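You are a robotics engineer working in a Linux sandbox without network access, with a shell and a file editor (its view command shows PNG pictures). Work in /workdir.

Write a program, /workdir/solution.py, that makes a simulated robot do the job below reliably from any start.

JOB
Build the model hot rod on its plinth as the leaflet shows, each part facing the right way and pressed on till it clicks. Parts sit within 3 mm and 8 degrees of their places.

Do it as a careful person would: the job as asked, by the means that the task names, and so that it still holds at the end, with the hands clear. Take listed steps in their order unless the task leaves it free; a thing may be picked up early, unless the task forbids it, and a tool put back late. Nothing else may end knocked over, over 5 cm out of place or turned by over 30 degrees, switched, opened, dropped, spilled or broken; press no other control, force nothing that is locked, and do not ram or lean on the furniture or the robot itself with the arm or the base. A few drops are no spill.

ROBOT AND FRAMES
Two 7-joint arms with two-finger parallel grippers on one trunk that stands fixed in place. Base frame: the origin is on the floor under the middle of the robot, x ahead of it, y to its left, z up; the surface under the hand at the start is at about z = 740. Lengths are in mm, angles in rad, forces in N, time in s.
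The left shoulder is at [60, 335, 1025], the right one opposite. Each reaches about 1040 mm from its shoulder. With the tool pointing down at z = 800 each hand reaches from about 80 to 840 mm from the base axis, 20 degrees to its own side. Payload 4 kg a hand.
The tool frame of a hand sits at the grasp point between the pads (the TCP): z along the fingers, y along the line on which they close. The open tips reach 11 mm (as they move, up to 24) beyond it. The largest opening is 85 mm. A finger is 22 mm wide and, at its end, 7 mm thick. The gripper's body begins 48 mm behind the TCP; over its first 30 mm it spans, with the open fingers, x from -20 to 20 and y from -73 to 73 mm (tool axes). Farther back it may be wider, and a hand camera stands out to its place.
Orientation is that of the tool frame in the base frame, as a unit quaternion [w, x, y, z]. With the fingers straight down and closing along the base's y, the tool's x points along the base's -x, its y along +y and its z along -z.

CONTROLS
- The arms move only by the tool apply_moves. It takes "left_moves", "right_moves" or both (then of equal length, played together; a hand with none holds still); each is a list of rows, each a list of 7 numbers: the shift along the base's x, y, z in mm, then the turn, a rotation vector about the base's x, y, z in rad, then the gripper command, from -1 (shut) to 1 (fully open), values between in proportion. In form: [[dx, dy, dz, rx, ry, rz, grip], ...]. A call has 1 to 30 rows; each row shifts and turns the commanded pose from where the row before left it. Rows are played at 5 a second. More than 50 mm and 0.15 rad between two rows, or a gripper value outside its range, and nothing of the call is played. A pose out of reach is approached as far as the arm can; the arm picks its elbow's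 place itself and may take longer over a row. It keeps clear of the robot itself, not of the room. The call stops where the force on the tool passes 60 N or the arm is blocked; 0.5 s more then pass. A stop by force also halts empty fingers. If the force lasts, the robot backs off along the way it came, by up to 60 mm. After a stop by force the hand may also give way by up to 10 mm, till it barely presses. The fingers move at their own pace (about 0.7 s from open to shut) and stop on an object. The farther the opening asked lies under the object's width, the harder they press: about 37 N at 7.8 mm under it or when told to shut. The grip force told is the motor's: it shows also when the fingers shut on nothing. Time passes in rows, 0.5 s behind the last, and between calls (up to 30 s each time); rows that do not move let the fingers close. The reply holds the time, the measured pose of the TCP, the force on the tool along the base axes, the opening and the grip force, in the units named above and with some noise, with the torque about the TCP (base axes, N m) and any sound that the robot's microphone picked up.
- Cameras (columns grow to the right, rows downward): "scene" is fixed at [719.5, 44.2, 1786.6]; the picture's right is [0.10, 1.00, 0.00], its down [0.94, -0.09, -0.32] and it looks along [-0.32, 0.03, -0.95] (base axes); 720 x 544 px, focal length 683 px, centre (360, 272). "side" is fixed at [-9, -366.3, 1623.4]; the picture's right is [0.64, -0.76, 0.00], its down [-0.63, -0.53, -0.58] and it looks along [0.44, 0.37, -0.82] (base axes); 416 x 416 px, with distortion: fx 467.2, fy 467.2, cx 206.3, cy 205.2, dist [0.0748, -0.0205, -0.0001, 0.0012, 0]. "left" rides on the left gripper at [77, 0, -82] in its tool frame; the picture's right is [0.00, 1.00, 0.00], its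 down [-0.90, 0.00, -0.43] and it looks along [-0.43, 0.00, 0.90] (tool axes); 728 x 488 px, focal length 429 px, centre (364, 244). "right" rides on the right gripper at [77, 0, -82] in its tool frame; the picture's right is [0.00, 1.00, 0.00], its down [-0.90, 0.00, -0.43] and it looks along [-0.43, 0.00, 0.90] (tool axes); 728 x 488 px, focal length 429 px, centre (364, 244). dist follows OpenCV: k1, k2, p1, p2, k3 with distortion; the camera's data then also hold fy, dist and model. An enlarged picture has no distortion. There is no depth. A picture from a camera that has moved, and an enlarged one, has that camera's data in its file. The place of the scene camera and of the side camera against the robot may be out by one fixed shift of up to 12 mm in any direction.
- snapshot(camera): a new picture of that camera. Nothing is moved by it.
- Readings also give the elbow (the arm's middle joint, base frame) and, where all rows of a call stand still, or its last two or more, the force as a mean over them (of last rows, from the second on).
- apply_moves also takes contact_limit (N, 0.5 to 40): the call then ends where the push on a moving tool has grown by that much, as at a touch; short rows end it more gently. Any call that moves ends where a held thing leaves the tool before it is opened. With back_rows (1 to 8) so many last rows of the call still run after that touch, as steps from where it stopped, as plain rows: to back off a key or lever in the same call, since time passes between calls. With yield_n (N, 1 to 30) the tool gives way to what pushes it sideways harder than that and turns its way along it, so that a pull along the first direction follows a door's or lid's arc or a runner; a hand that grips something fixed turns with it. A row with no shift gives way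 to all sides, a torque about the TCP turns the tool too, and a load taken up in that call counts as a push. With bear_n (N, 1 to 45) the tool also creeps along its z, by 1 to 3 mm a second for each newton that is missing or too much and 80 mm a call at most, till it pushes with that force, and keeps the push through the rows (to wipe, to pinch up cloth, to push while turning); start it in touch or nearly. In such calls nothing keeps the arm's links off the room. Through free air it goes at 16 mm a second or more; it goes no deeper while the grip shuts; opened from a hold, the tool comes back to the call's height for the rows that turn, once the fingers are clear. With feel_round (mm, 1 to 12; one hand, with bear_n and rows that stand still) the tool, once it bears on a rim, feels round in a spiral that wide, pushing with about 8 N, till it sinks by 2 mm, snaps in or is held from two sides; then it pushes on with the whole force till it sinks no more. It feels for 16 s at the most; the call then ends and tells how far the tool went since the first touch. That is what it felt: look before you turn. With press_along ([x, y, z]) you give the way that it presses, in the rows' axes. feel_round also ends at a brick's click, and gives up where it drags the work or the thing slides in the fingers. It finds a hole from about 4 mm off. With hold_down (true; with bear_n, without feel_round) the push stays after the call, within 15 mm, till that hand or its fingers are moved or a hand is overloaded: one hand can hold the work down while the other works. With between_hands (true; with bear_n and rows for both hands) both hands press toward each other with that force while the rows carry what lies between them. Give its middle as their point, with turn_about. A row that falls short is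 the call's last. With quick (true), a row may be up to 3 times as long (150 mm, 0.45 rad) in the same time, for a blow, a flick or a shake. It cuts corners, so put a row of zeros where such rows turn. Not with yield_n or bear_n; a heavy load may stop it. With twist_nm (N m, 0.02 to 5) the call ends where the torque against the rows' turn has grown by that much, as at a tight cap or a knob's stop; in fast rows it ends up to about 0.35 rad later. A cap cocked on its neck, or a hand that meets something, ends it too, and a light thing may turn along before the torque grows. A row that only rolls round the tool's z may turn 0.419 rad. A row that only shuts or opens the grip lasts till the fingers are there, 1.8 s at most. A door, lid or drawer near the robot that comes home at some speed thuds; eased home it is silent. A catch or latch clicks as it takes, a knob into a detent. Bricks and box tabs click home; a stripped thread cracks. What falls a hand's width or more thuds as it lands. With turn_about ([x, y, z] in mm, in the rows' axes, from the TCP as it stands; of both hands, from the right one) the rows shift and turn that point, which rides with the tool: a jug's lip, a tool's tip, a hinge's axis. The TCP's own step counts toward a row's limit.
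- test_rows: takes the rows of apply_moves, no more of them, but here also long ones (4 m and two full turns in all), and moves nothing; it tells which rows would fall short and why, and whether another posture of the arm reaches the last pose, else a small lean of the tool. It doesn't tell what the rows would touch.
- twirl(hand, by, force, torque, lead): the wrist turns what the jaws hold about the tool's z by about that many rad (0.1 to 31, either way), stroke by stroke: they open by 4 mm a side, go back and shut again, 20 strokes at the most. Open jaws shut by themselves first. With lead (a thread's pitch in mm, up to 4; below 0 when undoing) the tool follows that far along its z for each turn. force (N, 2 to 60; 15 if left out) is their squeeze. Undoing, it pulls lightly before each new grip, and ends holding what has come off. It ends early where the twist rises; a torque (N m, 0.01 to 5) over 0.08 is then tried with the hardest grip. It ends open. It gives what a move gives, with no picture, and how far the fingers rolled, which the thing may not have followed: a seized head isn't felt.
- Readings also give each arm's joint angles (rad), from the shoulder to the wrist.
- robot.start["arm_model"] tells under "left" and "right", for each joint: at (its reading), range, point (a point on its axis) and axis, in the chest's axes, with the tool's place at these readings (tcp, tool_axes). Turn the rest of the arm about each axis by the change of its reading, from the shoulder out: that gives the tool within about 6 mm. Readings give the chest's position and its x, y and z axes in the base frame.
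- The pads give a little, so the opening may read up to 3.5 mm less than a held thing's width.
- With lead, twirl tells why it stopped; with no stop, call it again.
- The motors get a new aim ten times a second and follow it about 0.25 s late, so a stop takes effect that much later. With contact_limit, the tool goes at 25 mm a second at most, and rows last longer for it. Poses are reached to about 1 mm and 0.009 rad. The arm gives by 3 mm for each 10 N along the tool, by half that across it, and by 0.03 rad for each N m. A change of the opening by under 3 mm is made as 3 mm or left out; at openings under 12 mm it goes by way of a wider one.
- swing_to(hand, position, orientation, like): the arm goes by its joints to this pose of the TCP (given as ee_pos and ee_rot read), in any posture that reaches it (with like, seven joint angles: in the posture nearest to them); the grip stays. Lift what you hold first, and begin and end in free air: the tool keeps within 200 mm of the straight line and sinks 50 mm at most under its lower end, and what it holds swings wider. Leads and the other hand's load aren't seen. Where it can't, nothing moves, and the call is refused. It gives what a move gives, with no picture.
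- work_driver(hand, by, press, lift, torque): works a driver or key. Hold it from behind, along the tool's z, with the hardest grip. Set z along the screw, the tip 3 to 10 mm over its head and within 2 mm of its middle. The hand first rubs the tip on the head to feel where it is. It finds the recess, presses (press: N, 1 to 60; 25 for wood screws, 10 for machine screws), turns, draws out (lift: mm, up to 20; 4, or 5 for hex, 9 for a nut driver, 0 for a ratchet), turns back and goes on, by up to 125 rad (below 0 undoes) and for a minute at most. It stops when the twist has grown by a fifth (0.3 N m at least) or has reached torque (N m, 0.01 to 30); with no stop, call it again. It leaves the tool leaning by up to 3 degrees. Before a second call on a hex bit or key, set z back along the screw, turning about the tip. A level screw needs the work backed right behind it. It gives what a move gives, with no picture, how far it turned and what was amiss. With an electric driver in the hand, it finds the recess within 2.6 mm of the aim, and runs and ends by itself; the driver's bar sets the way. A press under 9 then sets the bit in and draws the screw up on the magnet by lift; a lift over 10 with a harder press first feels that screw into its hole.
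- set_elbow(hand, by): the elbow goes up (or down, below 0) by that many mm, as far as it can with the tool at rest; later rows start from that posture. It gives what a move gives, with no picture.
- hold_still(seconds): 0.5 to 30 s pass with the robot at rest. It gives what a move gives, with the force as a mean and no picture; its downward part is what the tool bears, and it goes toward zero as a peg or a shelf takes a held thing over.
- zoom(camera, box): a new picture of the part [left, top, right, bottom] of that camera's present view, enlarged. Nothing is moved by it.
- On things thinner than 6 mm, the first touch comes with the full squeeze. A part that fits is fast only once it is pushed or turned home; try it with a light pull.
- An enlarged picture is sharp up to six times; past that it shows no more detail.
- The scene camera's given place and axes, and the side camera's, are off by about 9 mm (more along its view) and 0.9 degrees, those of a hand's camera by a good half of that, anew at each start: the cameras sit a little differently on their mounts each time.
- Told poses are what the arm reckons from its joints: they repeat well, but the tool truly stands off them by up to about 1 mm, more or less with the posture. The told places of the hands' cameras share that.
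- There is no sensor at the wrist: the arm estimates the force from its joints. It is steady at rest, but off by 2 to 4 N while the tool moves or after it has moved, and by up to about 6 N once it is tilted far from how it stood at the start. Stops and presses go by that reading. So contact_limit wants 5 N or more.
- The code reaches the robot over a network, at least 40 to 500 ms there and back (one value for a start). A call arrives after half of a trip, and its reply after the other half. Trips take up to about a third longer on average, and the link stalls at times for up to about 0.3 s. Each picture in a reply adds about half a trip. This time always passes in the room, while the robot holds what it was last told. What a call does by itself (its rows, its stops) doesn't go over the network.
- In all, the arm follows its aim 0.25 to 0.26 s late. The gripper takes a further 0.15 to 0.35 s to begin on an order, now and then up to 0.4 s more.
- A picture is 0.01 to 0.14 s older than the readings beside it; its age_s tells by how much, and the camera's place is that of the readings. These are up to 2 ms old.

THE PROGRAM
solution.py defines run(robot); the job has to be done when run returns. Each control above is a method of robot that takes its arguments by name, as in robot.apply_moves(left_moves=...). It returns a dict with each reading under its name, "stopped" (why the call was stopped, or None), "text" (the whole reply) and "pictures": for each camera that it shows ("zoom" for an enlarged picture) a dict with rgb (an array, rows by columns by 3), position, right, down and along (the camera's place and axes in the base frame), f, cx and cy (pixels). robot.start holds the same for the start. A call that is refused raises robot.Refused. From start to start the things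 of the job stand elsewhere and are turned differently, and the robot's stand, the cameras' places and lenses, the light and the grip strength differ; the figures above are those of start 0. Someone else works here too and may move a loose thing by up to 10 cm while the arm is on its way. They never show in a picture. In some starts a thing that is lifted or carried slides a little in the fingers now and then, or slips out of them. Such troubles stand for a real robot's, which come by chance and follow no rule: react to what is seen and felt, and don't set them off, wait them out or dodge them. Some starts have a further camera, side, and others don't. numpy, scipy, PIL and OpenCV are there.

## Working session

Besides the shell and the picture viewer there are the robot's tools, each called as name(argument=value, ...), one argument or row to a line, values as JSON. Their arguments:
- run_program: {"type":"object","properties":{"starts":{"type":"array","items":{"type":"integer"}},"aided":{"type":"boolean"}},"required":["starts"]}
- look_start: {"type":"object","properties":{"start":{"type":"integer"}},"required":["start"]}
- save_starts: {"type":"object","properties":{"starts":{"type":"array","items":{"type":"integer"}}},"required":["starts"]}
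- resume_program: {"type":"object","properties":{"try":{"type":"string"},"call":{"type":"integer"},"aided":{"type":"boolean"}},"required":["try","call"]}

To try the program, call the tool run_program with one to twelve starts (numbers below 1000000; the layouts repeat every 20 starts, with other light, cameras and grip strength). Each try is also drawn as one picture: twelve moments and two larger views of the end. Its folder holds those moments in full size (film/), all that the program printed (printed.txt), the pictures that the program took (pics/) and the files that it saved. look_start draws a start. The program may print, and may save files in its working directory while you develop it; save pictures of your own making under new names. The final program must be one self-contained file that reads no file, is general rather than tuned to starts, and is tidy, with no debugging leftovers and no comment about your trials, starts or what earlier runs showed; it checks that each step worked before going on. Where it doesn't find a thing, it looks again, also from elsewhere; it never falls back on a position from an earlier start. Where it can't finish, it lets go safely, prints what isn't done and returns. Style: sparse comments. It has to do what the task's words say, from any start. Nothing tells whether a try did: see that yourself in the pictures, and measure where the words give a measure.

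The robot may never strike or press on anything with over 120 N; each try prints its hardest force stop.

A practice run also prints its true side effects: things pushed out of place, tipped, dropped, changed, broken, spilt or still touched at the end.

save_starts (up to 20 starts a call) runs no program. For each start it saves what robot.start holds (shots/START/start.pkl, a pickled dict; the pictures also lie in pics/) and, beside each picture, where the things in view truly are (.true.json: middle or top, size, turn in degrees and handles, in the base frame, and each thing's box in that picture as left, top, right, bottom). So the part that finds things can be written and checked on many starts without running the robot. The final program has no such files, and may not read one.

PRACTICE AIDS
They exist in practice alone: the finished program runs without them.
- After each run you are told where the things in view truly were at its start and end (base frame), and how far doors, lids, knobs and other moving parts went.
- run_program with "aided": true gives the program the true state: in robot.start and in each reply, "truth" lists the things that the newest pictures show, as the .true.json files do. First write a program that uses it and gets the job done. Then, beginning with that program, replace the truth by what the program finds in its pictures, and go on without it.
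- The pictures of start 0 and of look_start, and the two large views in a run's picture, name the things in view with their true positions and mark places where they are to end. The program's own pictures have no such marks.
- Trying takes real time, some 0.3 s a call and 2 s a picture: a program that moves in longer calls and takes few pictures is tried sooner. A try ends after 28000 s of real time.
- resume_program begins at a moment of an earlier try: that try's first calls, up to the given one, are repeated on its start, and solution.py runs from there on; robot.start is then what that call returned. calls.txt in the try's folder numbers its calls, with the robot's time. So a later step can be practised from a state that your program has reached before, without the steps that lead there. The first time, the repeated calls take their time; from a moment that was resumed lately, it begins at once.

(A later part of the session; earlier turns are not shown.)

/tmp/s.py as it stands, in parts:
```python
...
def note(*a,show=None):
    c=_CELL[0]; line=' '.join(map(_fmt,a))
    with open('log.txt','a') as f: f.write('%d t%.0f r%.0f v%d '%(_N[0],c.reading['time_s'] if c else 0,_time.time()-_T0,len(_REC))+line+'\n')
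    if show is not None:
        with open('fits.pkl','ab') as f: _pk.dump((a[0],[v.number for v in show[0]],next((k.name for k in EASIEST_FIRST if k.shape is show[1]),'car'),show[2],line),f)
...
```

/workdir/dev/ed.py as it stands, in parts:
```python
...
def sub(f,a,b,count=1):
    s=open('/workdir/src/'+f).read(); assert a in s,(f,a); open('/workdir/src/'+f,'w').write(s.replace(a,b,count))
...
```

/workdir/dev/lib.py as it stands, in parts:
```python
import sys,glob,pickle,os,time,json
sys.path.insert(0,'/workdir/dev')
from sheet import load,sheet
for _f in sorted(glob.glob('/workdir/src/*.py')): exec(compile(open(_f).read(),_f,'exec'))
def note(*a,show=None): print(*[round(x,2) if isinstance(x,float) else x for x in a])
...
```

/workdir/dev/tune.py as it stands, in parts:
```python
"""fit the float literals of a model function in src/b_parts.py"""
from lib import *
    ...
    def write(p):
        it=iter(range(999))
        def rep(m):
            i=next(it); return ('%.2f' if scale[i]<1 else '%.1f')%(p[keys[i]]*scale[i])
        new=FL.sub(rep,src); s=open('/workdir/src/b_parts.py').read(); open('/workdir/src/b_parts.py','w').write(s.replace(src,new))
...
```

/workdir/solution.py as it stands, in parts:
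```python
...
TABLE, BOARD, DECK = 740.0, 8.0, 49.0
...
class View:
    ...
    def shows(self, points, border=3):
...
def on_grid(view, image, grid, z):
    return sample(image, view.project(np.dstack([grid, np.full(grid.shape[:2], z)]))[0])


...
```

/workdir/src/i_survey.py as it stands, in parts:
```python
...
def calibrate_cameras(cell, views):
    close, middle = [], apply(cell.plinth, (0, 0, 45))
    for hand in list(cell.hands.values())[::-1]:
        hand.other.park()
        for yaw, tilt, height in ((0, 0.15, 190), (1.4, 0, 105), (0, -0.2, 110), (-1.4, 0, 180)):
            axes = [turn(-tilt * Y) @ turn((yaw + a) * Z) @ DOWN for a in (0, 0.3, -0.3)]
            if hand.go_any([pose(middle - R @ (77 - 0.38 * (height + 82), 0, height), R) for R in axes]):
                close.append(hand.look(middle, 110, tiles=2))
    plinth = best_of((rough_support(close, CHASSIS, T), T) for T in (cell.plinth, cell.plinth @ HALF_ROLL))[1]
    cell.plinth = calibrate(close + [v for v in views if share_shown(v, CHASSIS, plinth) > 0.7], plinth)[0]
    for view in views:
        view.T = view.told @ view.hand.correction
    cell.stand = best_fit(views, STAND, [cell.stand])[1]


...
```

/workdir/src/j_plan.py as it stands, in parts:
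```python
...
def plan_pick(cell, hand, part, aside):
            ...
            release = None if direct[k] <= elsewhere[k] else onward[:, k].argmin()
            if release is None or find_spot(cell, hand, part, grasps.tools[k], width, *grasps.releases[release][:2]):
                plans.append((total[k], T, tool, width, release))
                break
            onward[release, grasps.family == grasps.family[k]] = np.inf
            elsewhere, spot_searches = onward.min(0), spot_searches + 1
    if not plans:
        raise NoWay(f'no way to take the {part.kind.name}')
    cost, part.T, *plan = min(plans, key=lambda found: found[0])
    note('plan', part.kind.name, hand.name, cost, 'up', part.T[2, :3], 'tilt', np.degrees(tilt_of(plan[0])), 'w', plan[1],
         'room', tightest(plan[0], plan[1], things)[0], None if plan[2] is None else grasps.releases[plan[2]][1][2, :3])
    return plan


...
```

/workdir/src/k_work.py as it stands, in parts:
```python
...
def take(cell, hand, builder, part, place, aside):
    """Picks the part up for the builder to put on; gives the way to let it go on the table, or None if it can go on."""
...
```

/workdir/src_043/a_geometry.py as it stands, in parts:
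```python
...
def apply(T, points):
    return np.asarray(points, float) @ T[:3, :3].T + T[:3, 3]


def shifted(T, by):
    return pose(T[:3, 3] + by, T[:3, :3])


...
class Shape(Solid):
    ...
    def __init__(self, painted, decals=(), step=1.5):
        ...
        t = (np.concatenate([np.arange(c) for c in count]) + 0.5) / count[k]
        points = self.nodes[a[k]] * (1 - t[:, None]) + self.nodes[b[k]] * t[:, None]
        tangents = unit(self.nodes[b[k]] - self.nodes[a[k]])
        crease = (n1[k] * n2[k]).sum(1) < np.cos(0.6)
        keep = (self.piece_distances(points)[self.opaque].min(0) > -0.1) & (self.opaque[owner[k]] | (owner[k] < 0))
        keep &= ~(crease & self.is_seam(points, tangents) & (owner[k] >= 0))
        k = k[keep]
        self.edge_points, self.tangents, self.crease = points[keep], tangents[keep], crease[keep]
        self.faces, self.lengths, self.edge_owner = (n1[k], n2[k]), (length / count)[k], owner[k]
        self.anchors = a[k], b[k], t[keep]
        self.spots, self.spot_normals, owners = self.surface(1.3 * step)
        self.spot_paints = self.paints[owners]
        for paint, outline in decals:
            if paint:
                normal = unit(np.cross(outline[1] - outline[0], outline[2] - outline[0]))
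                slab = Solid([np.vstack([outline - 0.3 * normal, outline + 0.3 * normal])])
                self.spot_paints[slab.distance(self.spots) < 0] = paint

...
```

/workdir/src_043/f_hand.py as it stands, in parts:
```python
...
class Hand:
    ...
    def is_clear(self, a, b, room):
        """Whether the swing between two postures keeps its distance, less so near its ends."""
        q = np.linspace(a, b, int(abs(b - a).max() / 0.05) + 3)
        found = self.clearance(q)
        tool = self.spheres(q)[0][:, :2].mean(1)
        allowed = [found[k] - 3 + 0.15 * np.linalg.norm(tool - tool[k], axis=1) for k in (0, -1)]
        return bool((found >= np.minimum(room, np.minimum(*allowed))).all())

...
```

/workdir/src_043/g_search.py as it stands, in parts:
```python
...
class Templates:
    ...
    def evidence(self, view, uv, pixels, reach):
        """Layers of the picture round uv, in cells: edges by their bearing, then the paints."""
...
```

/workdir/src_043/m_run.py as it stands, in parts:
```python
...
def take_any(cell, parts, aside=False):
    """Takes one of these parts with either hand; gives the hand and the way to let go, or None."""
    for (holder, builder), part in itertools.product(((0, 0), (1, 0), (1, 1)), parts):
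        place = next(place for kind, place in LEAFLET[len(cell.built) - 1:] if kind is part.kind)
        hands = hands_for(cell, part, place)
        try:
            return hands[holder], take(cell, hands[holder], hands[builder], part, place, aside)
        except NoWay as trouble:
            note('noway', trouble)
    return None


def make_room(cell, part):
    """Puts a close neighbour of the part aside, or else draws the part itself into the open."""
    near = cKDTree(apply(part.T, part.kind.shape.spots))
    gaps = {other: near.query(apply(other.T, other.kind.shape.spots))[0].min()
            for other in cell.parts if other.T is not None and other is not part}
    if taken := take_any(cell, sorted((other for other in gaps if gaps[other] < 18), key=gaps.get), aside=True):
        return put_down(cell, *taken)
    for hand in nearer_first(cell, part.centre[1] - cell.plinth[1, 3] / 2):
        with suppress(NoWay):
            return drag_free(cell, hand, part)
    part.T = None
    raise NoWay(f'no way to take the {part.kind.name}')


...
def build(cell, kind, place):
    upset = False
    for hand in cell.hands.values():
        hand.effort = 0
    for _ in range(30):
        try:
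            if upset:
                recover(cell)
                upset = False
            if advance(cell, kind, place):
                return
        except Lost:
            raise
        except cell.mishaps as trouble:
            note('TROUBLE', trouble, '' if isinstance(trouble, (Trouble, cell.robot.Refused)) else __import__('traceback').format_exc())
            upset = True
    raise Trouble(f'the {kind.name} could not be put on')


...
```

```bash
cd /workdir; cat src/g_layout.py; sed -n '1,135p;152,400p' src/g_search.py; sed -n '1,53p;77,146p' src/h_grasps.py
```

```text
# ---------------------------------------------------------------- finding the big things

def table_grid(middle, half, cell):
    spans = [m + np.arange(-h, h + cell, cell) for m, h in zip(middle, half)]
    return np.stack(np.meshgrid(*spans, indexing='ij'), -1)


def on_grid(view, image, grid, z):
    return sample(image, view.project(np.dstack([grid, np.full(grid.shape[:2], z)]))[0])


def level_edges(views, grid, z):
    """Edge directions (at the double angle) on which the pictures agree at this height."""
    total, count = 0, 0
    for view in views:
        image = on_grid(view, view.softened, grid, z).astype(np.float32)
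        valid = cv2.erode(on_grid(view, view.free, grid, z), np.ones((5, 5))) > 0
        gx, gy = (cv2.Scharr(image, -1, *d, scale=1 / 32) for d in ((0, 1), (1, 0)))
        field = np.dstack([(gx * gx - gy * gy).sum(2), 2 * (gx * gy).sum(2)])
        size = np.linalg.norm(field, axis=2) + 1e-6
        weight = saturate(0.4 * np.sqrt(size) / (image.mean(2) + 15)) * valid / size
        total, count = total + field * weight[..., None], count + valid
    return cv2.GaussianBlur(np.float32(total / (count[..., None] + 0.3)), (0, 0), 1.3)


def sweep(views, shape, middle, half, degrees, count, cell=3.0):
    """The likeliest upright poses of a big shape within a patch of the table, by its level edges."""
    k = shape.seen_edges(np.array([-900.0, 0, 3000]))
    k = k[abs(shape.tangents[k, 2]) < 0.1]
    heights = (shape.edge_points[k, 2] / 8).round() * 8
    reach = int(np.linalg.norm(shape.corners[:, :2], axis=1).max() / cell) + 2
    grid = table_grid(middle, np.add(half, reach * cell), cell)
    scores = 0
    for height in np.unique(heights):
        level = k[heights == height]
        if shape.lengths[level].sum() < 0.06 * shape.lengths[k].sum():
            continue
        field, found = level_edges(views, grid, TABLE + shape.edge_points[level, 2].mean()), []
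        for yaw in np.radians(degrees):
            R = turn(yaw * Z)
            cells = (shape.edge_points[level] @ R.T / cell).round().astype(int) + reach
            angle = 2 * np.arctan2(*(shape.tangents[level] @ R.T).T[1::-1])
            kernel = np.zeros((2 * reach + 1, 2 * reach + 1, 2), np.float32)
            weights = -np.c_[np.cos(angle), np.sin(angle)] * shape.lengths[level, None]
            np.add.at(kernel, (cells[:, 0], cells[:, 1]), weights)
            found.append(cv2.matchTemplate(field, kernel, cv2.TM_CCORR))
        scores = scores + np.array(found)
    poses = []
    for _ in range(count):
        a, i, j = np.unravel_index(scores.argmax(), scores.shape)
        poses.append(pose((*grid[i + reach, j + reach], TABLE), turn(np.radians(degrees[a]) * Z)))
        scores[max(a - 3, 0):a + 4, max(i - 8, 0):i + 9, max(j - 8, 0):j + 9] = -np.inf
    return poses


def springs(shifts, turns, R=np.eye(3)):
    """The stiffness for a fit in which a pose is trusted to so many mm and rad, in the axes R."""
    axes = np.kron(np.eye(2), R)
    return axes @ np.diag(10 / np.r_[shifts * np.ones(3), turns * np.ones(3)] ** 2) @ axes.T


ON_TABLE = springs((50, 50, 0.6), (0.002, 0.002, 1))


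def best_of(found):
    return max(found, key=lambda pair: pair[0])


def best_fit(views, shape, guesses):
    """The support and the pose of the guess that fits the pictures best."""
    fitted = [fit(views, shape, T, (8, 3, 1.5), ON_TABLE, starts=8) for T in guesses]
    return best_of((firm(*edge_support(views, shape, T)), T) for T in fitted)


def firm(support, length):
    return support * length / (length + 200)


def rough_fit(view, shape, T):
    """Where a shape is according to a camera that may still be out by a centimetre."""
    T = shifted(T, slide_onto(view, shape, T, 14))
    return fit([view], shape, T, (6, 3, 1.5), springs(6, (0.012, 0.012, 0.05)), starts=12, every=2)


def share_shown(view, shape, T):
    return view.shows(apply(T, shape.edge_points[::10])).mean()


def rough_support(views, shape, T):
    found = [edge_support([view], shape, rough_fit(view, shape, T))
             for view in views if share_shown(view, shape, T) > 0.3]
    return sum(s * length for s, length in found) / (sum(length for _, length in found) + 200)


def carried(arm):
    """The step of a point at the end of this arm, for a step at its root."""
    return np.block([[np.eye(3), np.cross(arm, np.eye(3))], [np.zeros((3, 3)), np.eye(3)]])


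def calibrate(views, T):
    """Finds how each hand's camera sits on its mount, and the plinth's pose, from views of the chassis."""
    hands = list({view.hand.name: view.hand for view in views}.values())
    for rough in (True, False, False):
        pivot, rows = apply(T, CHASSIS.centre), []
        for view in views:
            view.T = view.told @ view.hand.correction
            own = rough_fit(view, CHASSIS, T) if rough else fit([view], CHASSIS, T, (2, 0.8), springs(3, 0.008))
            seen = np.r_[apply(own, CHASSIS.centre) - pivot, turn_vector(own[:3, :3] @ T[:3, :3].T)]
            J = np.hstack([np.eye(6)] + [-carried(pivot - view.eye) @ np.kron(np.eye(2), view.T[:3, :3])
                                         * (hand is view.hand) for hand in hands])
            slip = carried(pivot - view.tool[:3, 3]) * np.repeat([0.5, 0.0012], 3)
            noise = np.linalg.inv(Matches([view], CHASSIS, own, 0.8).information() / 30 + springs(60, 0.2))
            rows.append((J, np.linalg.inv(noise + slip @ slip.T + np.diag([0, 0, 0, 1e-5, 1e-5, 0])), seen))
        prior = np.r_[0, 0, 10, 1e7, 1e7, 0, np.tile(np.repeat([0.05, 1e4], 3), len(hands))]
        away = np.r_[0, 0, TABLE - T[2, 3], np.cross(T[:3, 2], Z), -np.ravel(
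            [np.r_[hand.correction[:3, 3], turn_vector(hand.correction[:3, :3])] for hand in hands])]
        trust = np.ones(len(rows))
        for _ in range(6):
            H = np.diag(prior) + sum(t * J.T @ W @ J for t, (J, W, _) in zip(trust, rows))
            step = np.linalg.solve(H, prior * away + sum(t * J.T @ W @ seen for t, (J, W, seen) in zip(trust, rows)))
            trust = [1 / (1 + (seen - J @ step) @ W @ (seen - J @ step) / 12) for J, W, seen in rows]
        T = nudged(T, step[:6], pivot)
        for hand, own in zip(hands, step[6:].reshape(-1, 6)):
            hand.correction = hand.correction @ pose(own[:3], turn(own[3:]))
    return T, [seen - J @ step for J, W, seen in rows]


# ---------------------------------------------------------------- finding the parts

SIGHTS = sphere_points(240)
BEARINGS = np.arange(8) * np.pi / 8
GROUND = TABLE + np.array([0, BOARD])
STOREYS = [TABLE + np.array(heights) for heights in ((15.6, 27), (38, DECK, 58), (68, 79, 90, 100))]
LYING = springs((50, 50, 1.2), (0.018, 0.018, 5))


def upright_on(ups, count):
    """All turns, count for each, that bring these directions of a part upward."""
    spins = np.array([turn(a * Z) for a in np.arange(count) * 2 * np.pi / count])
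    return (spins[None] @ np.array([frame(up, across(up)).T for up in ups])[:, None]).reshape(-1, 3, 3)


def resting_faces(shape):
    """The part's upward direction in each stable way of lying, and the angle at which it would topple."""
    inner = np.random.default_rng(0).uniform(shape.low, shape.high, (20000, 3))
    weight = inner[shape.distance(inner) < 0].mean(0)
    hull, found = ConvexHull(shape.corners), []
    sides = np.diff(shape.corners[hull.simplices], axis=1)
    for plane in hull.equations[np.argsort(-np.linalg.norm(np.cross(sides[:, 0], sides[:, 1]), axis=1))]:
        if all(plane[:3] @ up > -0.985 for up, _ in found):
            local = (shape.corners - weight) @ frame(plane[:3], across(plane[:3]))
            height = local[:, 2].max()
            margin = -ConvexHull(local[local[:, 2] > height - 0.15, :2], qhull_options='QJ').equations[:, 2].max()
            if margin > 0.3:
                found.append((-plane[:3], np.arctan2(margin, height)))
    return found


def resting(shape, R):
    """The pose of a shape, so turned, that touches the floor under the origin."""
    return pose(-R @ shape.centre * [1, 1, 0] - Z * (shape.corners @ R[2]).min(), R)


def laid_down(kind, T, floors):
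    """The stable pose on one of the floors that is nearest to T."""
    up = max((T[:3, :3] @ up for up, _ in kind.faces), key=lambda up: up[2])
    lying = resting(kind.shape, turn(unit(np.cross(up, Z)) * np.arccos(min(up[2], 1))) @ T[:3, :3])
    x, y, z = apply(T, kind.shape.centre) - apply(lying, kind.shape.centre)
    return shifted(lying, (x, y, min(floors, key=lambda floor: abs(floor - z))))


class Templates:
    """What a shape shows from each of many directions, as a fixed number of edge and surface points."""
    EDGES, SPOTS = 64, 24

    def __init__(self, shape):
        self.shape = shape
        edges, spots, self.weights = [], [], []
        for sight in SIGHTS:
            eye = shape.centre + 400 * sight
            k = shape.seen_edges(eye)
            lengths = np.cumsum(shape.lengths[k] * np.linalg.norm(np.cross(shape.tangents[k], sight), axis=1))
            edges.append(k[np.searchsorted(lengths, (np.arange(self.EDGES) + 0.5) / self.EDGES * lengths[-1])])
            k, areas = shape.seen_spots(eye)
            areas = np.cumsum(areas)
            spots.append(k[np.searchsorted(areas, (np.arange(self.SPOTS) + 0.5) / self.SPOTS * areas[-1])])
            self.weights.append(np.r_[[lengths[-1] / self.EDGES] * self.EDGES,
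                                      [COLOUR_WEIGHT * areas[-1] / self.SPOTS] * self.SPOTS])
        self.points = np.float32(np.hstack([shape.edge_points[edges], shape.spots[spots]]) - shape.centre)
        self.tangents, self.weights = np.float32(shape.tangents[edges]), np.float32(self.weights)
        self.paints, layers = np.unique(shape.spot_paints[spots].astype(str), return_inverse=True)
        self.layers = layers.reshape(len(SIGHTS), -1) + len(BEARINGS)

    def evidence(self, view, uv, pixels, reach):
        """Layers of the picture round uv, in cells: edges by their bearing, then the paints."""
        steps = (np.arange(4 * reach + 2) - 2 * reach - 0.5) * pixels / 2
        at = uv + np.stack(np.meshgrid(steps, steps), -1)
        level = int(np.clip(np.log2(pixels / 1.7), 0, 3))
        field = sample(view.edge_field(level), at / 2 ** level)
        size = np.linalg.norm(field, axis=2, keepdims=True) + 1e-9
        agree = np.maximum(-field @ np.float32([np.cos(2 * BEARINGS), np.sin(2 * BEARINGS)]) / size, 0)
        edges = cv2.dilate(saturate(np.sqrt(size)) * agree ** 2, np.ones((3, 3)))
        edges -= 0.2 + 0.4 * cv2.blur(edges.mean(2), (7, 7))[..., None]
        colours = view.colours(at)
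        layers = np.dstack([edges] + [paint_evidence(colours, paint) for paint in self.paints])
        layers *= sample(view.free, at)[..., None] / 255
        return layers.reshape(2 * reach + 1, 2, 2 * reach + 1, 2, -1).mean((1, 3)).transpose(2, 0, 1)

    def scores(self, view, place, turns, heights, moves, cell):
        """The evidence in one view for each turn of the shape, at each move from the place."""
        uv, depth = view.project(place)
        pixels = cell * view.f / depth
        to_cells = (view.project(place + np.eye(3))[0] - uv) / pixels
        sight = (unit(view.eye - place) @ turns @ SIGHTS.T).argmax(1)
        carry = np.float32(turns.transpose(0, 2, 1) @ to_cells)
        cells = np.rint(self.points[sight] @ carry + np.float32(heights[:, None, None] * to_cells[2])).astype(int)
        along = self.tangents[sight] @ carry
        bearing = np.rint(np.arctan2(along[..., 1], along[..., 0]) / BEARINGS[1]).astype(int) % len(BEARINGS)
        shifts, which = np.unique(np.rint(moves @ to_cells).astype(int), axis=0, return_inverse=True)
        reach = abs(cells).max() + abs(shifts).max()
        width = 2 * reach + 1
        index = (np.hstack([bearing, self.layers[sight]]) * width + cells[..., 1] + reach) * width + cells[..., 0] + reach
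        used = np.zeros((len(BEARINGS) + len(self.paints)) * width ** 2, bool)
        used[index] = True
        table = np.float32(self.evidence(view, uv, pixels, reach)).ravel()[np.flatnonzero(used)[:, None] + shifts @ [1, width]]
        rows = np.arange(len(turns) + 1) * index.shape[1]
        matrix = csr_matrix((self.weights[sight].ravel(), (np.cumsum(used) - 1)[index].ravel(), rows),
                            (len(turns), len(table)))
        return (matrix @ table)[:, which.ravel()]

    def search(self, views, xy, turns, floors, count):
        """The likeliest distinct poses near a spot of the table, each with its score."""
        shape = self.shape
        cell = shape.radius / 11
        corners = shape.outermost - shape.centre
        heights = -(turns[:, 2] @ corners.T).min(1) - 10
        place = np.r_[xy, min(floors) + 10]
        moves = np.array([(i * cell, j * cell, floor - min(floors)) for i in range(-8, 9) for j in range(-8, 9)
                          for floor in floors if i * i + j * j <= 68])
        total = np.zeros((len(turns), len(moves)), np.float32)
        for view in views:
            total += self.scores(view, place, turns, heights, moves, cell) / len(views)
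            keep = np.argsort(-total.max(1))[:max(len(turns) // 4, 400)]
            total, turns, heights = total[keep], turns[keep], heights[keep]
        found = []
        for scores, R, height in zip(total, turns, heights):
            if all(np.trace(T[:3, :3].T @ R) < 1 + 2 * np.cos(0.4) for _, T in found):
                found.append((scores.max(), pose(place + moves[scores.argmax()] + height * Z - R @ shape.centre, R)))
                if len(found) == count:
                    break
        return found


def judge(views, shape, T):
    """How much of the pictures a pose accounts for, and how well it does so (about 0.3 to 1 if right)."""
    (edges, length), (paints, area) = edge_support(views, shape, T), paint_support(views, shape, T)
    score = (edges - 0.2) * length + COLOUR_WEIGHT * paints * area
    return score / len(views), score / (0.5 * length + 0.7 * COLOUR_WEIGHT * area + 40)



def own_paints(colours, shape):
    """From 0 to 1, how far the colours are among the main paints of a shape."""
    paints, counts = np.unique(shape.spot_paints.astype(str), return_counts=True)
    return np.max([min(3 * count / counts.sum(), 1) * paint_evidence(colours, paint).clip(0)
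                   for paint, count in zip(paints, counts)], 0)


def likely_spots(views, shape, middle, half, floors, count):
    """Places in a patch of the table that have the shape's paints, unlike the ground round them."""
    grid = table_grid(middle, half, 3.0)
    total = seen = 0
    for view in views:
        uv = view.project(np.dstack([grid, np.full(grid.shape[:2], np.mean(floors) + 14)]))[0]
        free = sample(view.free, uv) / 255
        total, seen = total + free * own_paints(view.colours(uv), shape), seen + free
    near, wide = (cv2.GaussianBlur(total / (seen + 1), (0, 0), spread) for spread in (min(shape.radius / 8, 4), 12))
    response, spots = near - wide, []
    while len(spots) < count and response.max() > 0.02:
        spots.append(grid[np.unravel_index(response.argmax(), response.shape)])
        response[np.linalg.norm(grid - spots[-1], axis=2) < 0.8 * shape.radius] = 0
    return spots


def stands_out(views, shape, T):
    """1 if the ground round the shape has other colours than its own; 0 if it has the same, or is off the table."""
    ring = circle(apply(T, shape.centre), Z, shape.radius + 5, 24)
    colours = np.vstack([np.zeros(3)] + [view.colours(view.project(ring)[0][None])[0, view.shows(ring)] for view in views])
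    foreign = (colours[:, 0] < -0.08) & (colours[:, 2] < 0) & (ring[0, 2] < TABLE + DECK)
    return np.clip(min(1.6 - 2.5 * own_paints(colours, shape).mean(), 2.2 - 3.5 * foreign.mean()), 0, 1)


def is_borne(shape, T, things):
    """Whether the shape could lie like this on the table and the things: not sunk in, not afloat, not toppling."""
    points, centre = apply(T, np.vstack([shape.outermost, shape.spots[::2]])), apply(T, shape.centre)
    gaps = np.min([points[:, 2] - TABLE] + [
        other.distance(apply(inverse(U), points)) for other, U in things
        if other is not STAND_ZONE and np.linalg.norm(apply(U, other.centre) - centre) < other.radius + shape.radius], 0)
    feet = points[gaps < 2.2] - centre
    return abs(gaps.min()) < 2.2 and (feet @ circle(np.zeros(3), Z, 1, 12).T).max(0).min() > -4


def sightings(cell, views, kind, spots, floors, things, guesses=(), count=5):
    """Fitted poses of a part at these spots, the best first, as (score, quality, pose)."""
    def likeliest(turns):
        rough = []
        for xy in spots:
            seeing = [view for view in views if view.shows(np.r_[xy, max(floors) + 12][None], 15)[0]] or views
            rough += kind.templates.search(seeing, xy, turns, floors, count)
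        rough.sort(key=lambda pair: -pair[0])
        return kind.distinct([T for _, T in rough], 4, 0.3)[:count]

    def rated(T, favour):
        score, quality = np.multiply(judge(views, kind.shape, T), stands_out(views, kind.shape, T))
        return score * (favour if is_borne(kind.shape, T, things) else 1), quality, T

    fitted = [fit(views, kind.shape, T) for T in [*guesses, *likeliest(kind.turns)]]
    pairs = [(T, laid_down(kind, T, floors)) for T in [*guesses, *fitted, *likeliest(kind.lying_turns)]]
    lying = kind.distinct([flat for T, flat in pairs if gap(flat, T)[1] < 0.5], 1.0, 0.04)
    found = [rated(T, 1.1) for T in fitted] + [rated(fit(views, kind.shape, T, stiffness=LYING), 1.25) for T in lying]
    return sorted((f for f in found if cell.has_room(kind.shape, f[2])), key=lambda f: -f[0])


def search_patch(cell, views, kinds, middle, half, floors):
    """Finds one part for each entry of kinds, as far as they show; gives (kind, pose) pairs."""
    views = [view.behind(cell.standing_over(floors) + cell.loose()) for view in views]
    found, missing, things = [], sorted(kinds, key=EASIEST_FIRST.index), cell.things()
    for count, least in ((3, 0.4), (5, 0.3), (8, 0.22)) if min(floors) == TABLE else ((4, 0.4),):
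        for kind in list(missing):
            spots = likely_spots(views, kind.shape, middle, half, floors, count)
            for _, quality, T in sightings(cell, views, kind, spots, floors, things)[:1]:
                if quality > least:
                    found.append((kind, right_way_round(views, kind, T, T)))
                    missing.remove(kind)
                    things.append((kind.shape, T))
                    views = [view.behind([(kind.shape, T)]) for view in views]
    return found


# ---------------------------------------------------------------- ways to hold a part

HALF_ROLL = pose(R=turn(np.pi * Z))
STEEPEST, REGRASP, ROOMY = 1.26, 4.0, 12.0
SPARE, SNUG = 9, 4  # how much wider than a part the fingers open: as a rule, and at the least


def pinches(shape, axis):
    """Sound pinches along an axis, each as (tool pose on the part, width, middle of contact, its spread)."""
    u = across(axis)
    steps = np.arange(-np.ceil(shape.radius), shape.radius) + 0.5
    cells = (steps[:, None, None] * u + steps[:, None] * np.cross(axis, u)).reshape(-1, 3)
    cells += shape.centre - axis * (shape.centre @ axis)
    low, high = shape.spans(cells, axis)
    cells, low, high = (values[low < high] for values in (cells, low, high))
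    found, pitch = [], np.sqrt(len(cells)) / 18 + 0.5
    for angle in np.arange(48) * np.pi / 24:
        R = frame(turn(angle * axis) @ u, axis)
        x, _, z = (cells @ R).T
        sides = np.arange(-12, 13) * 1.3 * pitch + (x.min() + x.max()) / 2
        sides, tips = (v.reshape(-1, 1) for v in np.meshgrid(sides, np.arange(z.min() + 5, z.max() + 8, pitch)))

        def faces(margin):
            under = (abs(x - sides) < 11 + margin) & (z < tips + margin)
            return np.where(under, low, 99).min(1), np.where(under, high, -99).max(1)

        (bottom, top), (outer_bottom, outer_top) = faces(-1.5), faces(1.5)
        contact = (abs(x - sides) < 11) & (z < tips) & (low < bottom[:, None] + 0.6) & (high > top[:, None] - 0.6)
        sound = (outer_top - top < 0.25) & (bottom - outer_bottom < 0.25) & (contact.sum(1) > 5)
        sound &= ~((abs(x - sides) < 20) & (z < tips - 40)).any(1) & (top - bottom < 76)
        for k in np.flatnonzero(sound):
            width, level, touched = top[k] - bottom[k], (top[k] + bottom[k]) / 2, cells[contact[k]]
            found.append((pose(R @ (sides[k, 0], level, tips[k, 0] - tip_reach(width)), R), width,
                          touched.mean(0) + level * axis, np.sqrt(touched.var(0).sum())))
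    return found


def tilt_of(tools):
    return np.arccos(np.clip(-tools[..., 2, 2], -1, 1))


@lru_cache(None)
def swept_hand(width, spare=SPARE):
    """The space that the gripper needs to close on a thing of this width, and points on its surface."""
    opening = min(width + spare, 85)
    pad = box(11, (width / 2, opening / 2 + 7.5), (tip_reach(opening) - 37.5, tip_reach(width)))
    solid = Solid([pad, pad * [1, -1, 1]] + gripper(opening).pieces[2:])
    fine, coarse = solid.surface(3.0)[0], solid.surface(9.0)[0]
    return solid, np.vstack([fine[fine[:, 2] > -40], coarse[coarse[:, 2] <= -40], *solid.pieces[:2]])


def floor_cost(tools, width, floor):
    """What speaks against each of these tool poses over a floor of this height."""
    solid = swept_hand(round(width))[0]
    tilt, room = tilt_of(tools), (tools[:, 2, :3] @ solid.outermost.T).min(1) + tools[:, 2, 3] - floor
    return np.where((tilt < STEEPEST) & (room > 0.1), tilt ** 2 + 2 / np.maximum(room, 1), np.inf)


def room_cost(room):
    return np.where(room > 1.2, 5 / np.maximum(room, 1), np.inf)


class Grasps:
    """All pinches on a kind of part, what speaks against each, and how they turn it over on the table."""

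    def __init__(self, kind):
        found = [pinch for axis in kind.pinch_axes for pinch in pinches(kind.shape, axis)]
        found += [(G @ HALF_ROLL, *rest) for G, *rest in found]
        self.tools, self.widths, middles, spreads = (np.array(v) for v in zip(*found))
        self.by_width = [(w, np.flatnonzero(self.widths.round() == w)) for w in np.unique(self.widths.round())]
        self.family = np.unique(self.tools[:, :3, :3].round(3) + 0.0, axis=0, return_inverse=True)[1].ravel()
        on_pad = np.einsum('nji,nj->ni', self.tools[:, :3, :3], middles - self.tools[:, :3, 3])
        depths = np.minimum(tip_reach(self.widths) - on_pad[:, 2], 12 - abs(on_pad[:, 0])).clip(1, 12)
        self.costs = (5 / (np.minimum(spreads, 7) + 0.5) + 9 / depths
                      + 0.03 * np.linalg.norm(middles - kind.shape.centre, axis=1))
        axes = self.tools[:, :3, 1]
        lever = np.linalg.norm(np.cross(middles * [1, 1, 0], axes), axis=1)
        self.push_costs = np.where(abs(axes[:, 2]) < 0.3, np.minimum(20 * lever / spreads ** 2, 16) + 16 / spreads ** 2, np.inf)
        self.push_costs += 4 * kind.round * (self.tools[:, 2, 0] < 0)  # a camera over the car is in the other hand's way
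        faces = [face for face in kind.faces if face[1] > 0.11] + [(X, 0)] * kind.round
        self.rests = [resting(kind.shape, frame(up, across(up)).T) for up, _ in faces]
        self.releases = [(k, T, 0.3 / (topple + 0.1)) for k, (T, (_, topple)) in enumerate(zip(self.rests, faces))]
        for k, (up, topple) in enumerate(faces):
            self.releases += [(k, shifted(self.rests[k], height * Z), 0.3 / topple + height / 4)
                              for height in (3.5, 6.5) if topple > 0.25]
            self.releases += [(k, resting(kind.shape, self.rests[k][:3, :3] @ turn(lean * axis)), 0.3 / topple + 3)
                              for axis in kind.pinch_axes if abs(axis @ up) < 0.25 and topple > 0.25
                              for lean in min(0.26, 0.55 * topple) * np.array([1, -1])]
        self.taking = np.array([self.floor_costs(T, 0) for T in self.rests]) + self.costs
        self.leaving = np.array([self.floor_costs(T, 0) + cost + REGRASP for _, T, cost in self.releases])

    def floor_costs(self, T, floor):
        costs = np.empty(len(self.tools))
        for width, k in self.by_width:
            costs[k] = floor_cost(T @ self.tools[k], width, floor)
        return costs

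    def mount_costs(self, T):
        tilt = tilt_of(T @ self.tools)
        return np.where(tilt < 0.9, 25 * tilt ** 2 + self.push_costs, np.inf)


class Rooms:
    """Upper bounds on the room that each grasp has at one pose of the part, made exact on demand."""

    def __init__(self, grasps, T, things, wanted, spare=SPARE):
        self.grasps, self.tools, self.things, self.spare = grasps, T @ grasps.tools, things, spare
        self.bounds = np.where(wanted, ROOMY, 0)
        self.exact = ~wanted

    def settle(self, k):
        """Works out grasp k, and what follows for the others; tells whether that was known already."""
        if self.exact[k]:
            return True
        room, point, apart = tightest(self.tools[k], self.grasps.widths[k], self.things, self.spare)
        for width, j in self.grasps.by_width:
            j = j[(self.bounds[j] > max(apart, 1.2)) & ~self.exact[j]]
            if len(j):
                local = np.einsum('nji,nj->ni', self.tools[j, :3, :3], point - self.tools[j, :3, 3])
                solid = swept_hand(round(width), self.spare)[0]
                self.bounds[j] = np.minimum(self.bounds[j], solid.distance(local).clip(0) + apart)
```

```bash
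cd /workdir; cat > /tmp/e.py <<'EOF'
import sys; sys.path.insert(0,'/workdir/dev')
from ed import *
sub('g_layout.py',"    return T, [seen - J @ step for J, W, seen in rows]\n","    return T\n")
sub('i_survey.py',"> 0.7], plinth)[0]","> 0.7], plinth)")
sub('m_run.py',"""        try:
            return hands[holder], take(cell, hands[holder], hands[builder], part, place, aside)
        except NoWay as trouble:
            note('noway', trouble)
""","""        with suppress(NoWay):
            return hands[holder], take(cell, hands[holder], hands[builder], part, place, aside)
""")
sub('m_run.py',"""            upset = True
    raise""","""            print(f'Trying the {kind.name} again, because {trouble}.')
            upset = True
    raise""")
EOF
python3 /tmp/e.py; cat > dev/final.py <<'EOF'
import ast,glob,re,collections
s=''.join(open(f).read() for f in sorted(glob.glob('/workdir/src/*.py')))
lines=s.split('\n'); drop=set()
for n in ast.walk(ast.parse(s)):
    if isinstance(n,ast.Expr) and isinstance(n.value,ast.Call) and getattr(n.value.func,'id','')=='note': drop|=set(range(n.lineno-1,n.end_lineno))
s='\n'.join(l for i,l in enumerate(lines) if i not in drop)
s=re.sub(r'\n{4,}','\n\n\n',s).rstrip('\n')+'\n'
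open('/workdir/final.py','w').write(s)
t=ast.parse(s)
loads=collections.Counter([n.id for n in ast.walk(t) if isinstance(n,ast.Name) and isinstance(n.ctx,ast.Load)]+[n.attr for n in ast.walk(t) if isinstance(n,ast.Attribute) and isinstance(n.ctx,ast.Load)])
for n in ast.walk(t):
    names=[]
    if isinstance(n,(ast.FunctionDef,ast.ClassDef)): names=[n.name]
    elif isinstance(n,(ast.Import,ast.ImportFrom)): names=[a.asname or a.name for a in n.names]
    elif isinstance(n,ast.Attribute) and isinstance(n.ctx,ast.Store): names=[n.attr]
    elif isinstance(n,ast.Name) and isinstance(n.ctx,ast.Store) and n.id.isupper(): names=[n.id]
    for x in names:
        if not loads[x] and x not in('run','__init__'): print('unused',x,n.lineno)
for f in ast.walk(t):
    if isinstance(f,ast.FunctionDef):
        ld={n.id for n in ast.walk(f) if isinstance(n,ast.Name) and isinstance(n.ctx,ast.Load)}
        st={n.id for n in ast.walk(f) if isinstance(n,ast.Name) and isinstance(n.ctx,ast.Store)}|{a.arg for a in f.args.args}|{h.name for h in ast.walk(f) if isinstance(h,ast.ExceptHandler) and h.name}
        if st-ld-{'_','self'}: print('unused in',f.name,st-ld-{'_','self'})
print(len(s.split('\n')),'lines; longest',max(map(len,s.split('\n'))), 'note' in s, sum(len(l)>125 for l in s.split('\n')))
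EOF
python3 dev/final.py; grep -n "#" final.py | grep -v "# ------" | cut -c1-170
```

```text
unused anchors 264
unused edge_owner 263
unused in plan_pick {'cost'}
2622 lines; longest 135 False 8
312:# The car's nose points along -x. A part's origin is the middle of its socket's mouth.
677:# Warmth, greenness and log brightness against the wood: mean, spread, and the cost of another colour.
845:STIFFNESS = 1.9  # N/mm, of an arm that presses on something
876:        self.trust = 0.0  # how well a picture has borne out the hold since the part last touched anything
1503:SPARE, SNUG = 9, 4  # how much wider than a part the fingers open: as a rule, and at the least
1600:        self.push_costs += 4 * kind.round * (self.tools[:, 2, 0] < 0)  # a camera over the car is in the other hand's way
1748:        self.mishaps = (Trouble, robot.Refused, ValueError, cv2.error)  # the last two: a fit that has nothing to go on
2385:    hand.bias = np.clip(hand.bias + 0.6 * sideways @ aim @ seat[:3, :3], -1.5, 1.5)  # the next part is aimed likewise
2505:        # two clicks at once sound like one, so a part that stays put under pressing or pulling counts as on
```

```bash
cd /workdir; cat > /tmp/e.py <<'EOF'
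import sys; sys.path.insert(0,'/workdir/dev')
from ed import *
sub('a_geometry.py',"""        self.faces, self.lengths, self.edge_owner = (n1[k], n2[k]), (length / count)[k], owner[k]
        self.anchors = a[k], b[k], t[keep]
""","""        self.faces, self.lengths = (n1[k], n2[k]), (length / count)[k]
""")
sub('j_plan.py',"    cost, part.T, *plan = min(","    _, part.T, *plan = min(")
sub('j_plan.py',"hand.name, cost, 'up'","hand.name, _, 'up'")
EOF
python3 /tmp/e.py; grep -n "self.nodes\|\.step\b" src/*.py | cut -c1-140; python3 dev/final.py; awk 'length>122{print NR": "$0}' final.py
```

```text
src/a_geometry.py:242:        self.step, self.opaque = step, self.paints != 'glass'
src/a_geometry.py:244:        self.nodes = np.vstack([self.corners, *outlines])
src/a_geometry.py:252:        length = np.linalg.norm(self.nodes[b] - self.nodes[a], axis=1)
src/a_geometry.py:256:        points = self.nodes[a[k]] * (1 - t[:, None]) + self.nodes[b[k]] * t[:, None]
src/a_geometry.py:257:        tangents = unit(self.nodes[b[k]] - self.nodes[a[k]])
src/a_geometry.py:295:        return k, facing[k] * (1.15 * self.step) ** 2
2621 lines; longest 135 False 8
366:     ribs = [(None, panel((x - 0.6, x + 0.6), (y, y), (2.2, 14.4))) for x in np.arange(-3, 4) * 4.0 for y in (width, -width)]
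374:     hood = mirrored([(front, wide, foot), (front, wide, 17.8), (-1.9, 11.9, 17.3), (rear, slim, 10.7), (rear, slim, foot)])
381:     shell = mirrored([(x, y, z) for x in (-depth, depth) for y, z in ((width, 0), (width, 34.1), (14.1, 38.9), (5.1, top))])
416:     ball = np.vstack([circle(edge * np.sin(a) * X, X, edge * np.cos(a), 12) for a in np.radians([-90, -60, -30, 0, 30, 60, 90])])
939:         """What speaks against a posture: joints near their ends, a straight arm, a low elbow, a flipped wrist, a long way."""
984:         ways = np.array([(0, 0, 30), (-30, 0, 70), (-80, 0, 150), (0, 120, 30), (-120, 100, 220), (-60, 260, 120)]) * (1, self.side, 1)
1008:             while path[-1] != 1 and ((leg := (path[-1], after[path[-1]])) in clear or self.is_clear(*stops[list(leg)], room)):
1367:         table = np.float32(self.evidence(view, uv, pixels, reach)).ravel()[np.flatnonzero(used)[:, None] + shifts @ [1, width]]
1446:     colours = np.vstack([np.zeros(3)] + [view.colours(view.project(ring)[0][None])[0, view.shows(ring)] for view in views])
1598:         self.push_costs = np.where(abs(axes[:, 2]) < 0.3, np.minimum(20 * lever / spreads ** 2, 16) + 16 / spreads ** 2, np.inf)
1844:         hand.wood = np.median(np.vstack([on_grid(view, view.softened, grid, TABLE)[on_grid(view, view.free, grid, TABLE) > 0]
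2149:             apart = np.linalg.norm(apply(T, local[:, :3])[:, None, None] - centres, axis=3) - radii - local[:, 3, None, None]
2253:     costs = np.array([floor_cost((T @ grip)[None], hand.width - 1, -0.8)[0] + cost + part.routes.to_go[rest] - 8 * (k == release)
2293:         return np.where(apart < 0, 10 * apart, np.minimum(apart, 30)).mean() - 0.03 * np.linalg.norm(part.centre + way - home)
2427:     """Both hands, first the one on the side where the part lies (a wheel: goes on), unless that has long tried in vain."""
```

```bash
cd /workdir; cat > /tmp/e.py <<'EOF'
import sys; sys.path.insert(0,'/workdir/dev')
from ed import *
s=open('src/a_geometry.py').read().replace('self.nodes','nodes'); open('src/a_geometry.py','w').write(s)
sub('b_parts.py',"""(2.2, 14.4))) for x in np.arange(-3, 4) * 4.0 for y in (width, -width)]""","""(2.2, 14.4)))
            for x in np.arange(-3, 4) * 4.0 for y in (width, -width)]""")
sub('b_parts.py',"""(-1.9, 11.9, 17.3), (rear, slim, 10.7)""","""(-1.9, 11.9, 17.3),
                     (rear, slim, 10.7)""")
sub('b_parts.py',"""for x in (-depth, depth) for y, z in""","""for x in (-depth, depth)
                      for y, z in""")
sub('b_parts.py',"""edge * np.cos(a), 12) for a in""","""edge * np.cos(a), 12)
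                      for a in""")
sub('f_hand.py','''"""What speaks against a posture: joints near their ends, a straight arm, a low elbow, a flipped wrist, a long way."""''',
 '''"""What speaks against a posture: joint ends, a straight arm, a low elbow, a flipped wrist, a long way."""''')
sub('f_hand.py',"""(-120, 100, 220), (-60, 260, 120)]) * (1, self.side, 1)
        goals = np.array([shifted(T, way) for""","""(-120, 100, 220), (-60, 260, 120)])
        goals = np.array([shifted(T, way * (1, self.side, 1)) for""")
sub('f_hand.py',"""            while path[-1] != 1 and ((leg := (path[-1], after[path[-1]])) in clear or self.is_clear(*stops[list(leg)], room)):
""","""            while path[-1] != 1:
                leg = path[-1], after[path[-1]]
                if leg not in clear and not self.is_clear(*stops[list(leg)], room):
                    break
""")
sub('g_search.py',"""        table = np.float32(self.evidence(view, uv, pixels, reach)).ravel()[np.flatnonzero(used)[:, None] + shifts @ [1, width]]
""","""        evidence = np.float32(self.evidence(view, uv, pixels, reach)).ravel()
        table = evidence[np.flatnonzero(used)[:, None] + shifts @ [1, width]]
""")
sub('g_search.py',"""[0, view.shows(ring)] for view in views])""","""[0, view.shows(ring)]
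                                         for view in views])""")
sub('h_grasps.py',"""        self.push_costs = np.where(abs(axes[:, 2]) < 0.3, np.minimum(20 * lever / spreads ** 2, 16) + 16 / spreads ** 2, np.inf)
""","""        wobble = np.minimum(20 * lever / spreads ** 2, 16) + 16 / spreads ** 2
        self.push_costs = np.where(abs(axes[:, 2]) < 0.3, wobble, np.inf)
""")
sub('i_survey.py',"""        hand.wood = np.median(np.vstack([on_grid(view, view.softened, grid, TABLE)[on_grid(view, view.free, grid, TABLE) > 0]
                                         for view in views if view.hand is hand]), axis=0)
""","""        pixels = [on_grid(view, view.softened, grid, TABLE)[on_grid(view, view.free, grid, TABLE) > 0]
                  for view in views if view.hand is hand]
        hand.wood = np.median(np.vstack(pixels), axis=0)
""")
sub('j_plan.py',"""            apart = np.linalg.norm(apply(T, local[:, :3])[:, None, None] - centres, axis=3) - radii - local[:, 3, None, None]
""","""            apart = np.linalg.norm(apply(T, local[:, :3])[:, None, None] - centres, axis=3)
            apart -= radii + local[:, 3, None, None]
""")
sub('k_work.py',"""-0.8)[0] + cost + part.routes.to_go[rest] - 8 * (k == release)
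                      for k,""","""-0.8)[0] + cost + part.routes.to_go[rest]
                      - 8 * (k == release) for k,""")
sub('k_work.py',"""        return np.where(apart < 0, 10 * apart, np.minimum(apart, 30)).mean() - 0.03 * np.linalg.norm(part.centre + way - home)
""","""        astray = np.linalg.norm(part.centre + way - home)
        return np.where(apart < 0, 10 * apart, np.minimum(apart, 30)).mean() - 0.03 * astray
""")
sub('l_mount.py','''"""Both hands, first the one on the side where the part lies (a wheel: goes on), unless that has long tried in vain."""''',
 '''"""Both hands, first the one on the part's side (for a wheel, its axle's), unless that has long tried in vain."""''')
EOF
python3 /tmp/e.py; python3 dev/final.py; cp final.py solution.py; python3 -m py_compile solution.py && sed -n '/    def route/,/    def swing/p' solution.py; sed -n '/^def take_any/,$p' solution.py | sed -n '1,12p;62,120p'; cp -r src src_047
```

```text
2634 lines; longest 122 False 0
    def route(self, goal, room=25):
        """Postures that lead to the goal, the goal last."""
        ends = np.array([self.q, goal])
        if self.is_clear(*ends, room):
            return [goal]
        vias = self.detours(ends)
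        stops, clear = np.vstack([ends, vias[self.clearance(vias) > room]]), set()
        lengths = np.linalg.norm((stops[:, None] - stops) * [1, 1, 1, 1, 0.6, 0.6, 0.3], axis=2) + 0.2
        if self.held:
            lengths += 2 * self.exposure(stops) + 3 * self.exposure((stops[:, None] + stops) / 2)
        while (after := dijkstra(lengths, indices=1, return_predecessors=True)[1])[0] >= 0:
            path = [0]
            while path[-1] != 1:
                leg = path[-1], after[path[-1]]
                if leg not in clear and not self.is_clear(*stops[list(leg)], room):
                    break
                clear.add(leg)
                path.append(leg[1])
            if path[-1] == 1:
                return stops[path[1:]]
            lengths[leg] = lengths[leg[::-1]] = 0
        raise NoWay(f'no clear way for the {self.name} arm')

    def swing(self, goal, splits=2):
def take_any(cell, parts, aside=False):
    """Takes one of these parts with either hand; gives the hand and the way to let go, or None."""
    for (holder, builder), part in itertools.product(((0, 0), (1, 0), (1, 1)), parts):
        place = next(place for kind, place in LEAFLET[len(cell.built) - 1:] if kind is part.kind)
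        hands = hands_for(cell, part, place)
        with suppress(NoWay):
            return hands[holder], take(cell, hands[holder], hands[builder], part, place, aside)
    return None


def make_room(cell, part):
    """Puts a close neighbour of the part aside, or else draws the part itself into the open."""
        if hand.held:
            hand.other.park()
            put_down(cell, hand)


def build(cell, kind, place):
    upset = False
    for hand in cell.hands.values():
        hand.effort = 0
    for _ in range(30):
        try:
            if upset:
                recover(cell)
                upset = False
            if advance(cell, kind, place):
                return
        except Lost:
            raise
        except cell.mishaps as trouble:
            print(f'Trying the {kind.name} again, because {trouble}.')
            upset = True
    raise Trouble(f'the {kind.name} could not be put on')


def leave(cell):
    """Lets go of what is still held, and takes both hands out of the way."""
    with suppress(*cell.mishaps):
        recover(cell)
    for hand in cell.hands.values():
        with suppress(*cell.mishaps):
            if hand.held:
                hand.shift((TABLE - hand.T[2, 3]) * Z, step=5.0, contact_limit=6)
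                let_go(hand, hand.T @ hand.hold)
            hand.park()


def run(robot):
    cell = Cell(robot)
    try:
        survey(cell)
        for kind, place in LEAFLET:
            build(cell, kind, place)
        print('The hot rod is built.')
    except cell.mishaps as trouble:
        print(f'Not done, because {trouble}. Still to go on:', ', '.join(part.kind.name for part in cell.parts))
    leave(cell)
```

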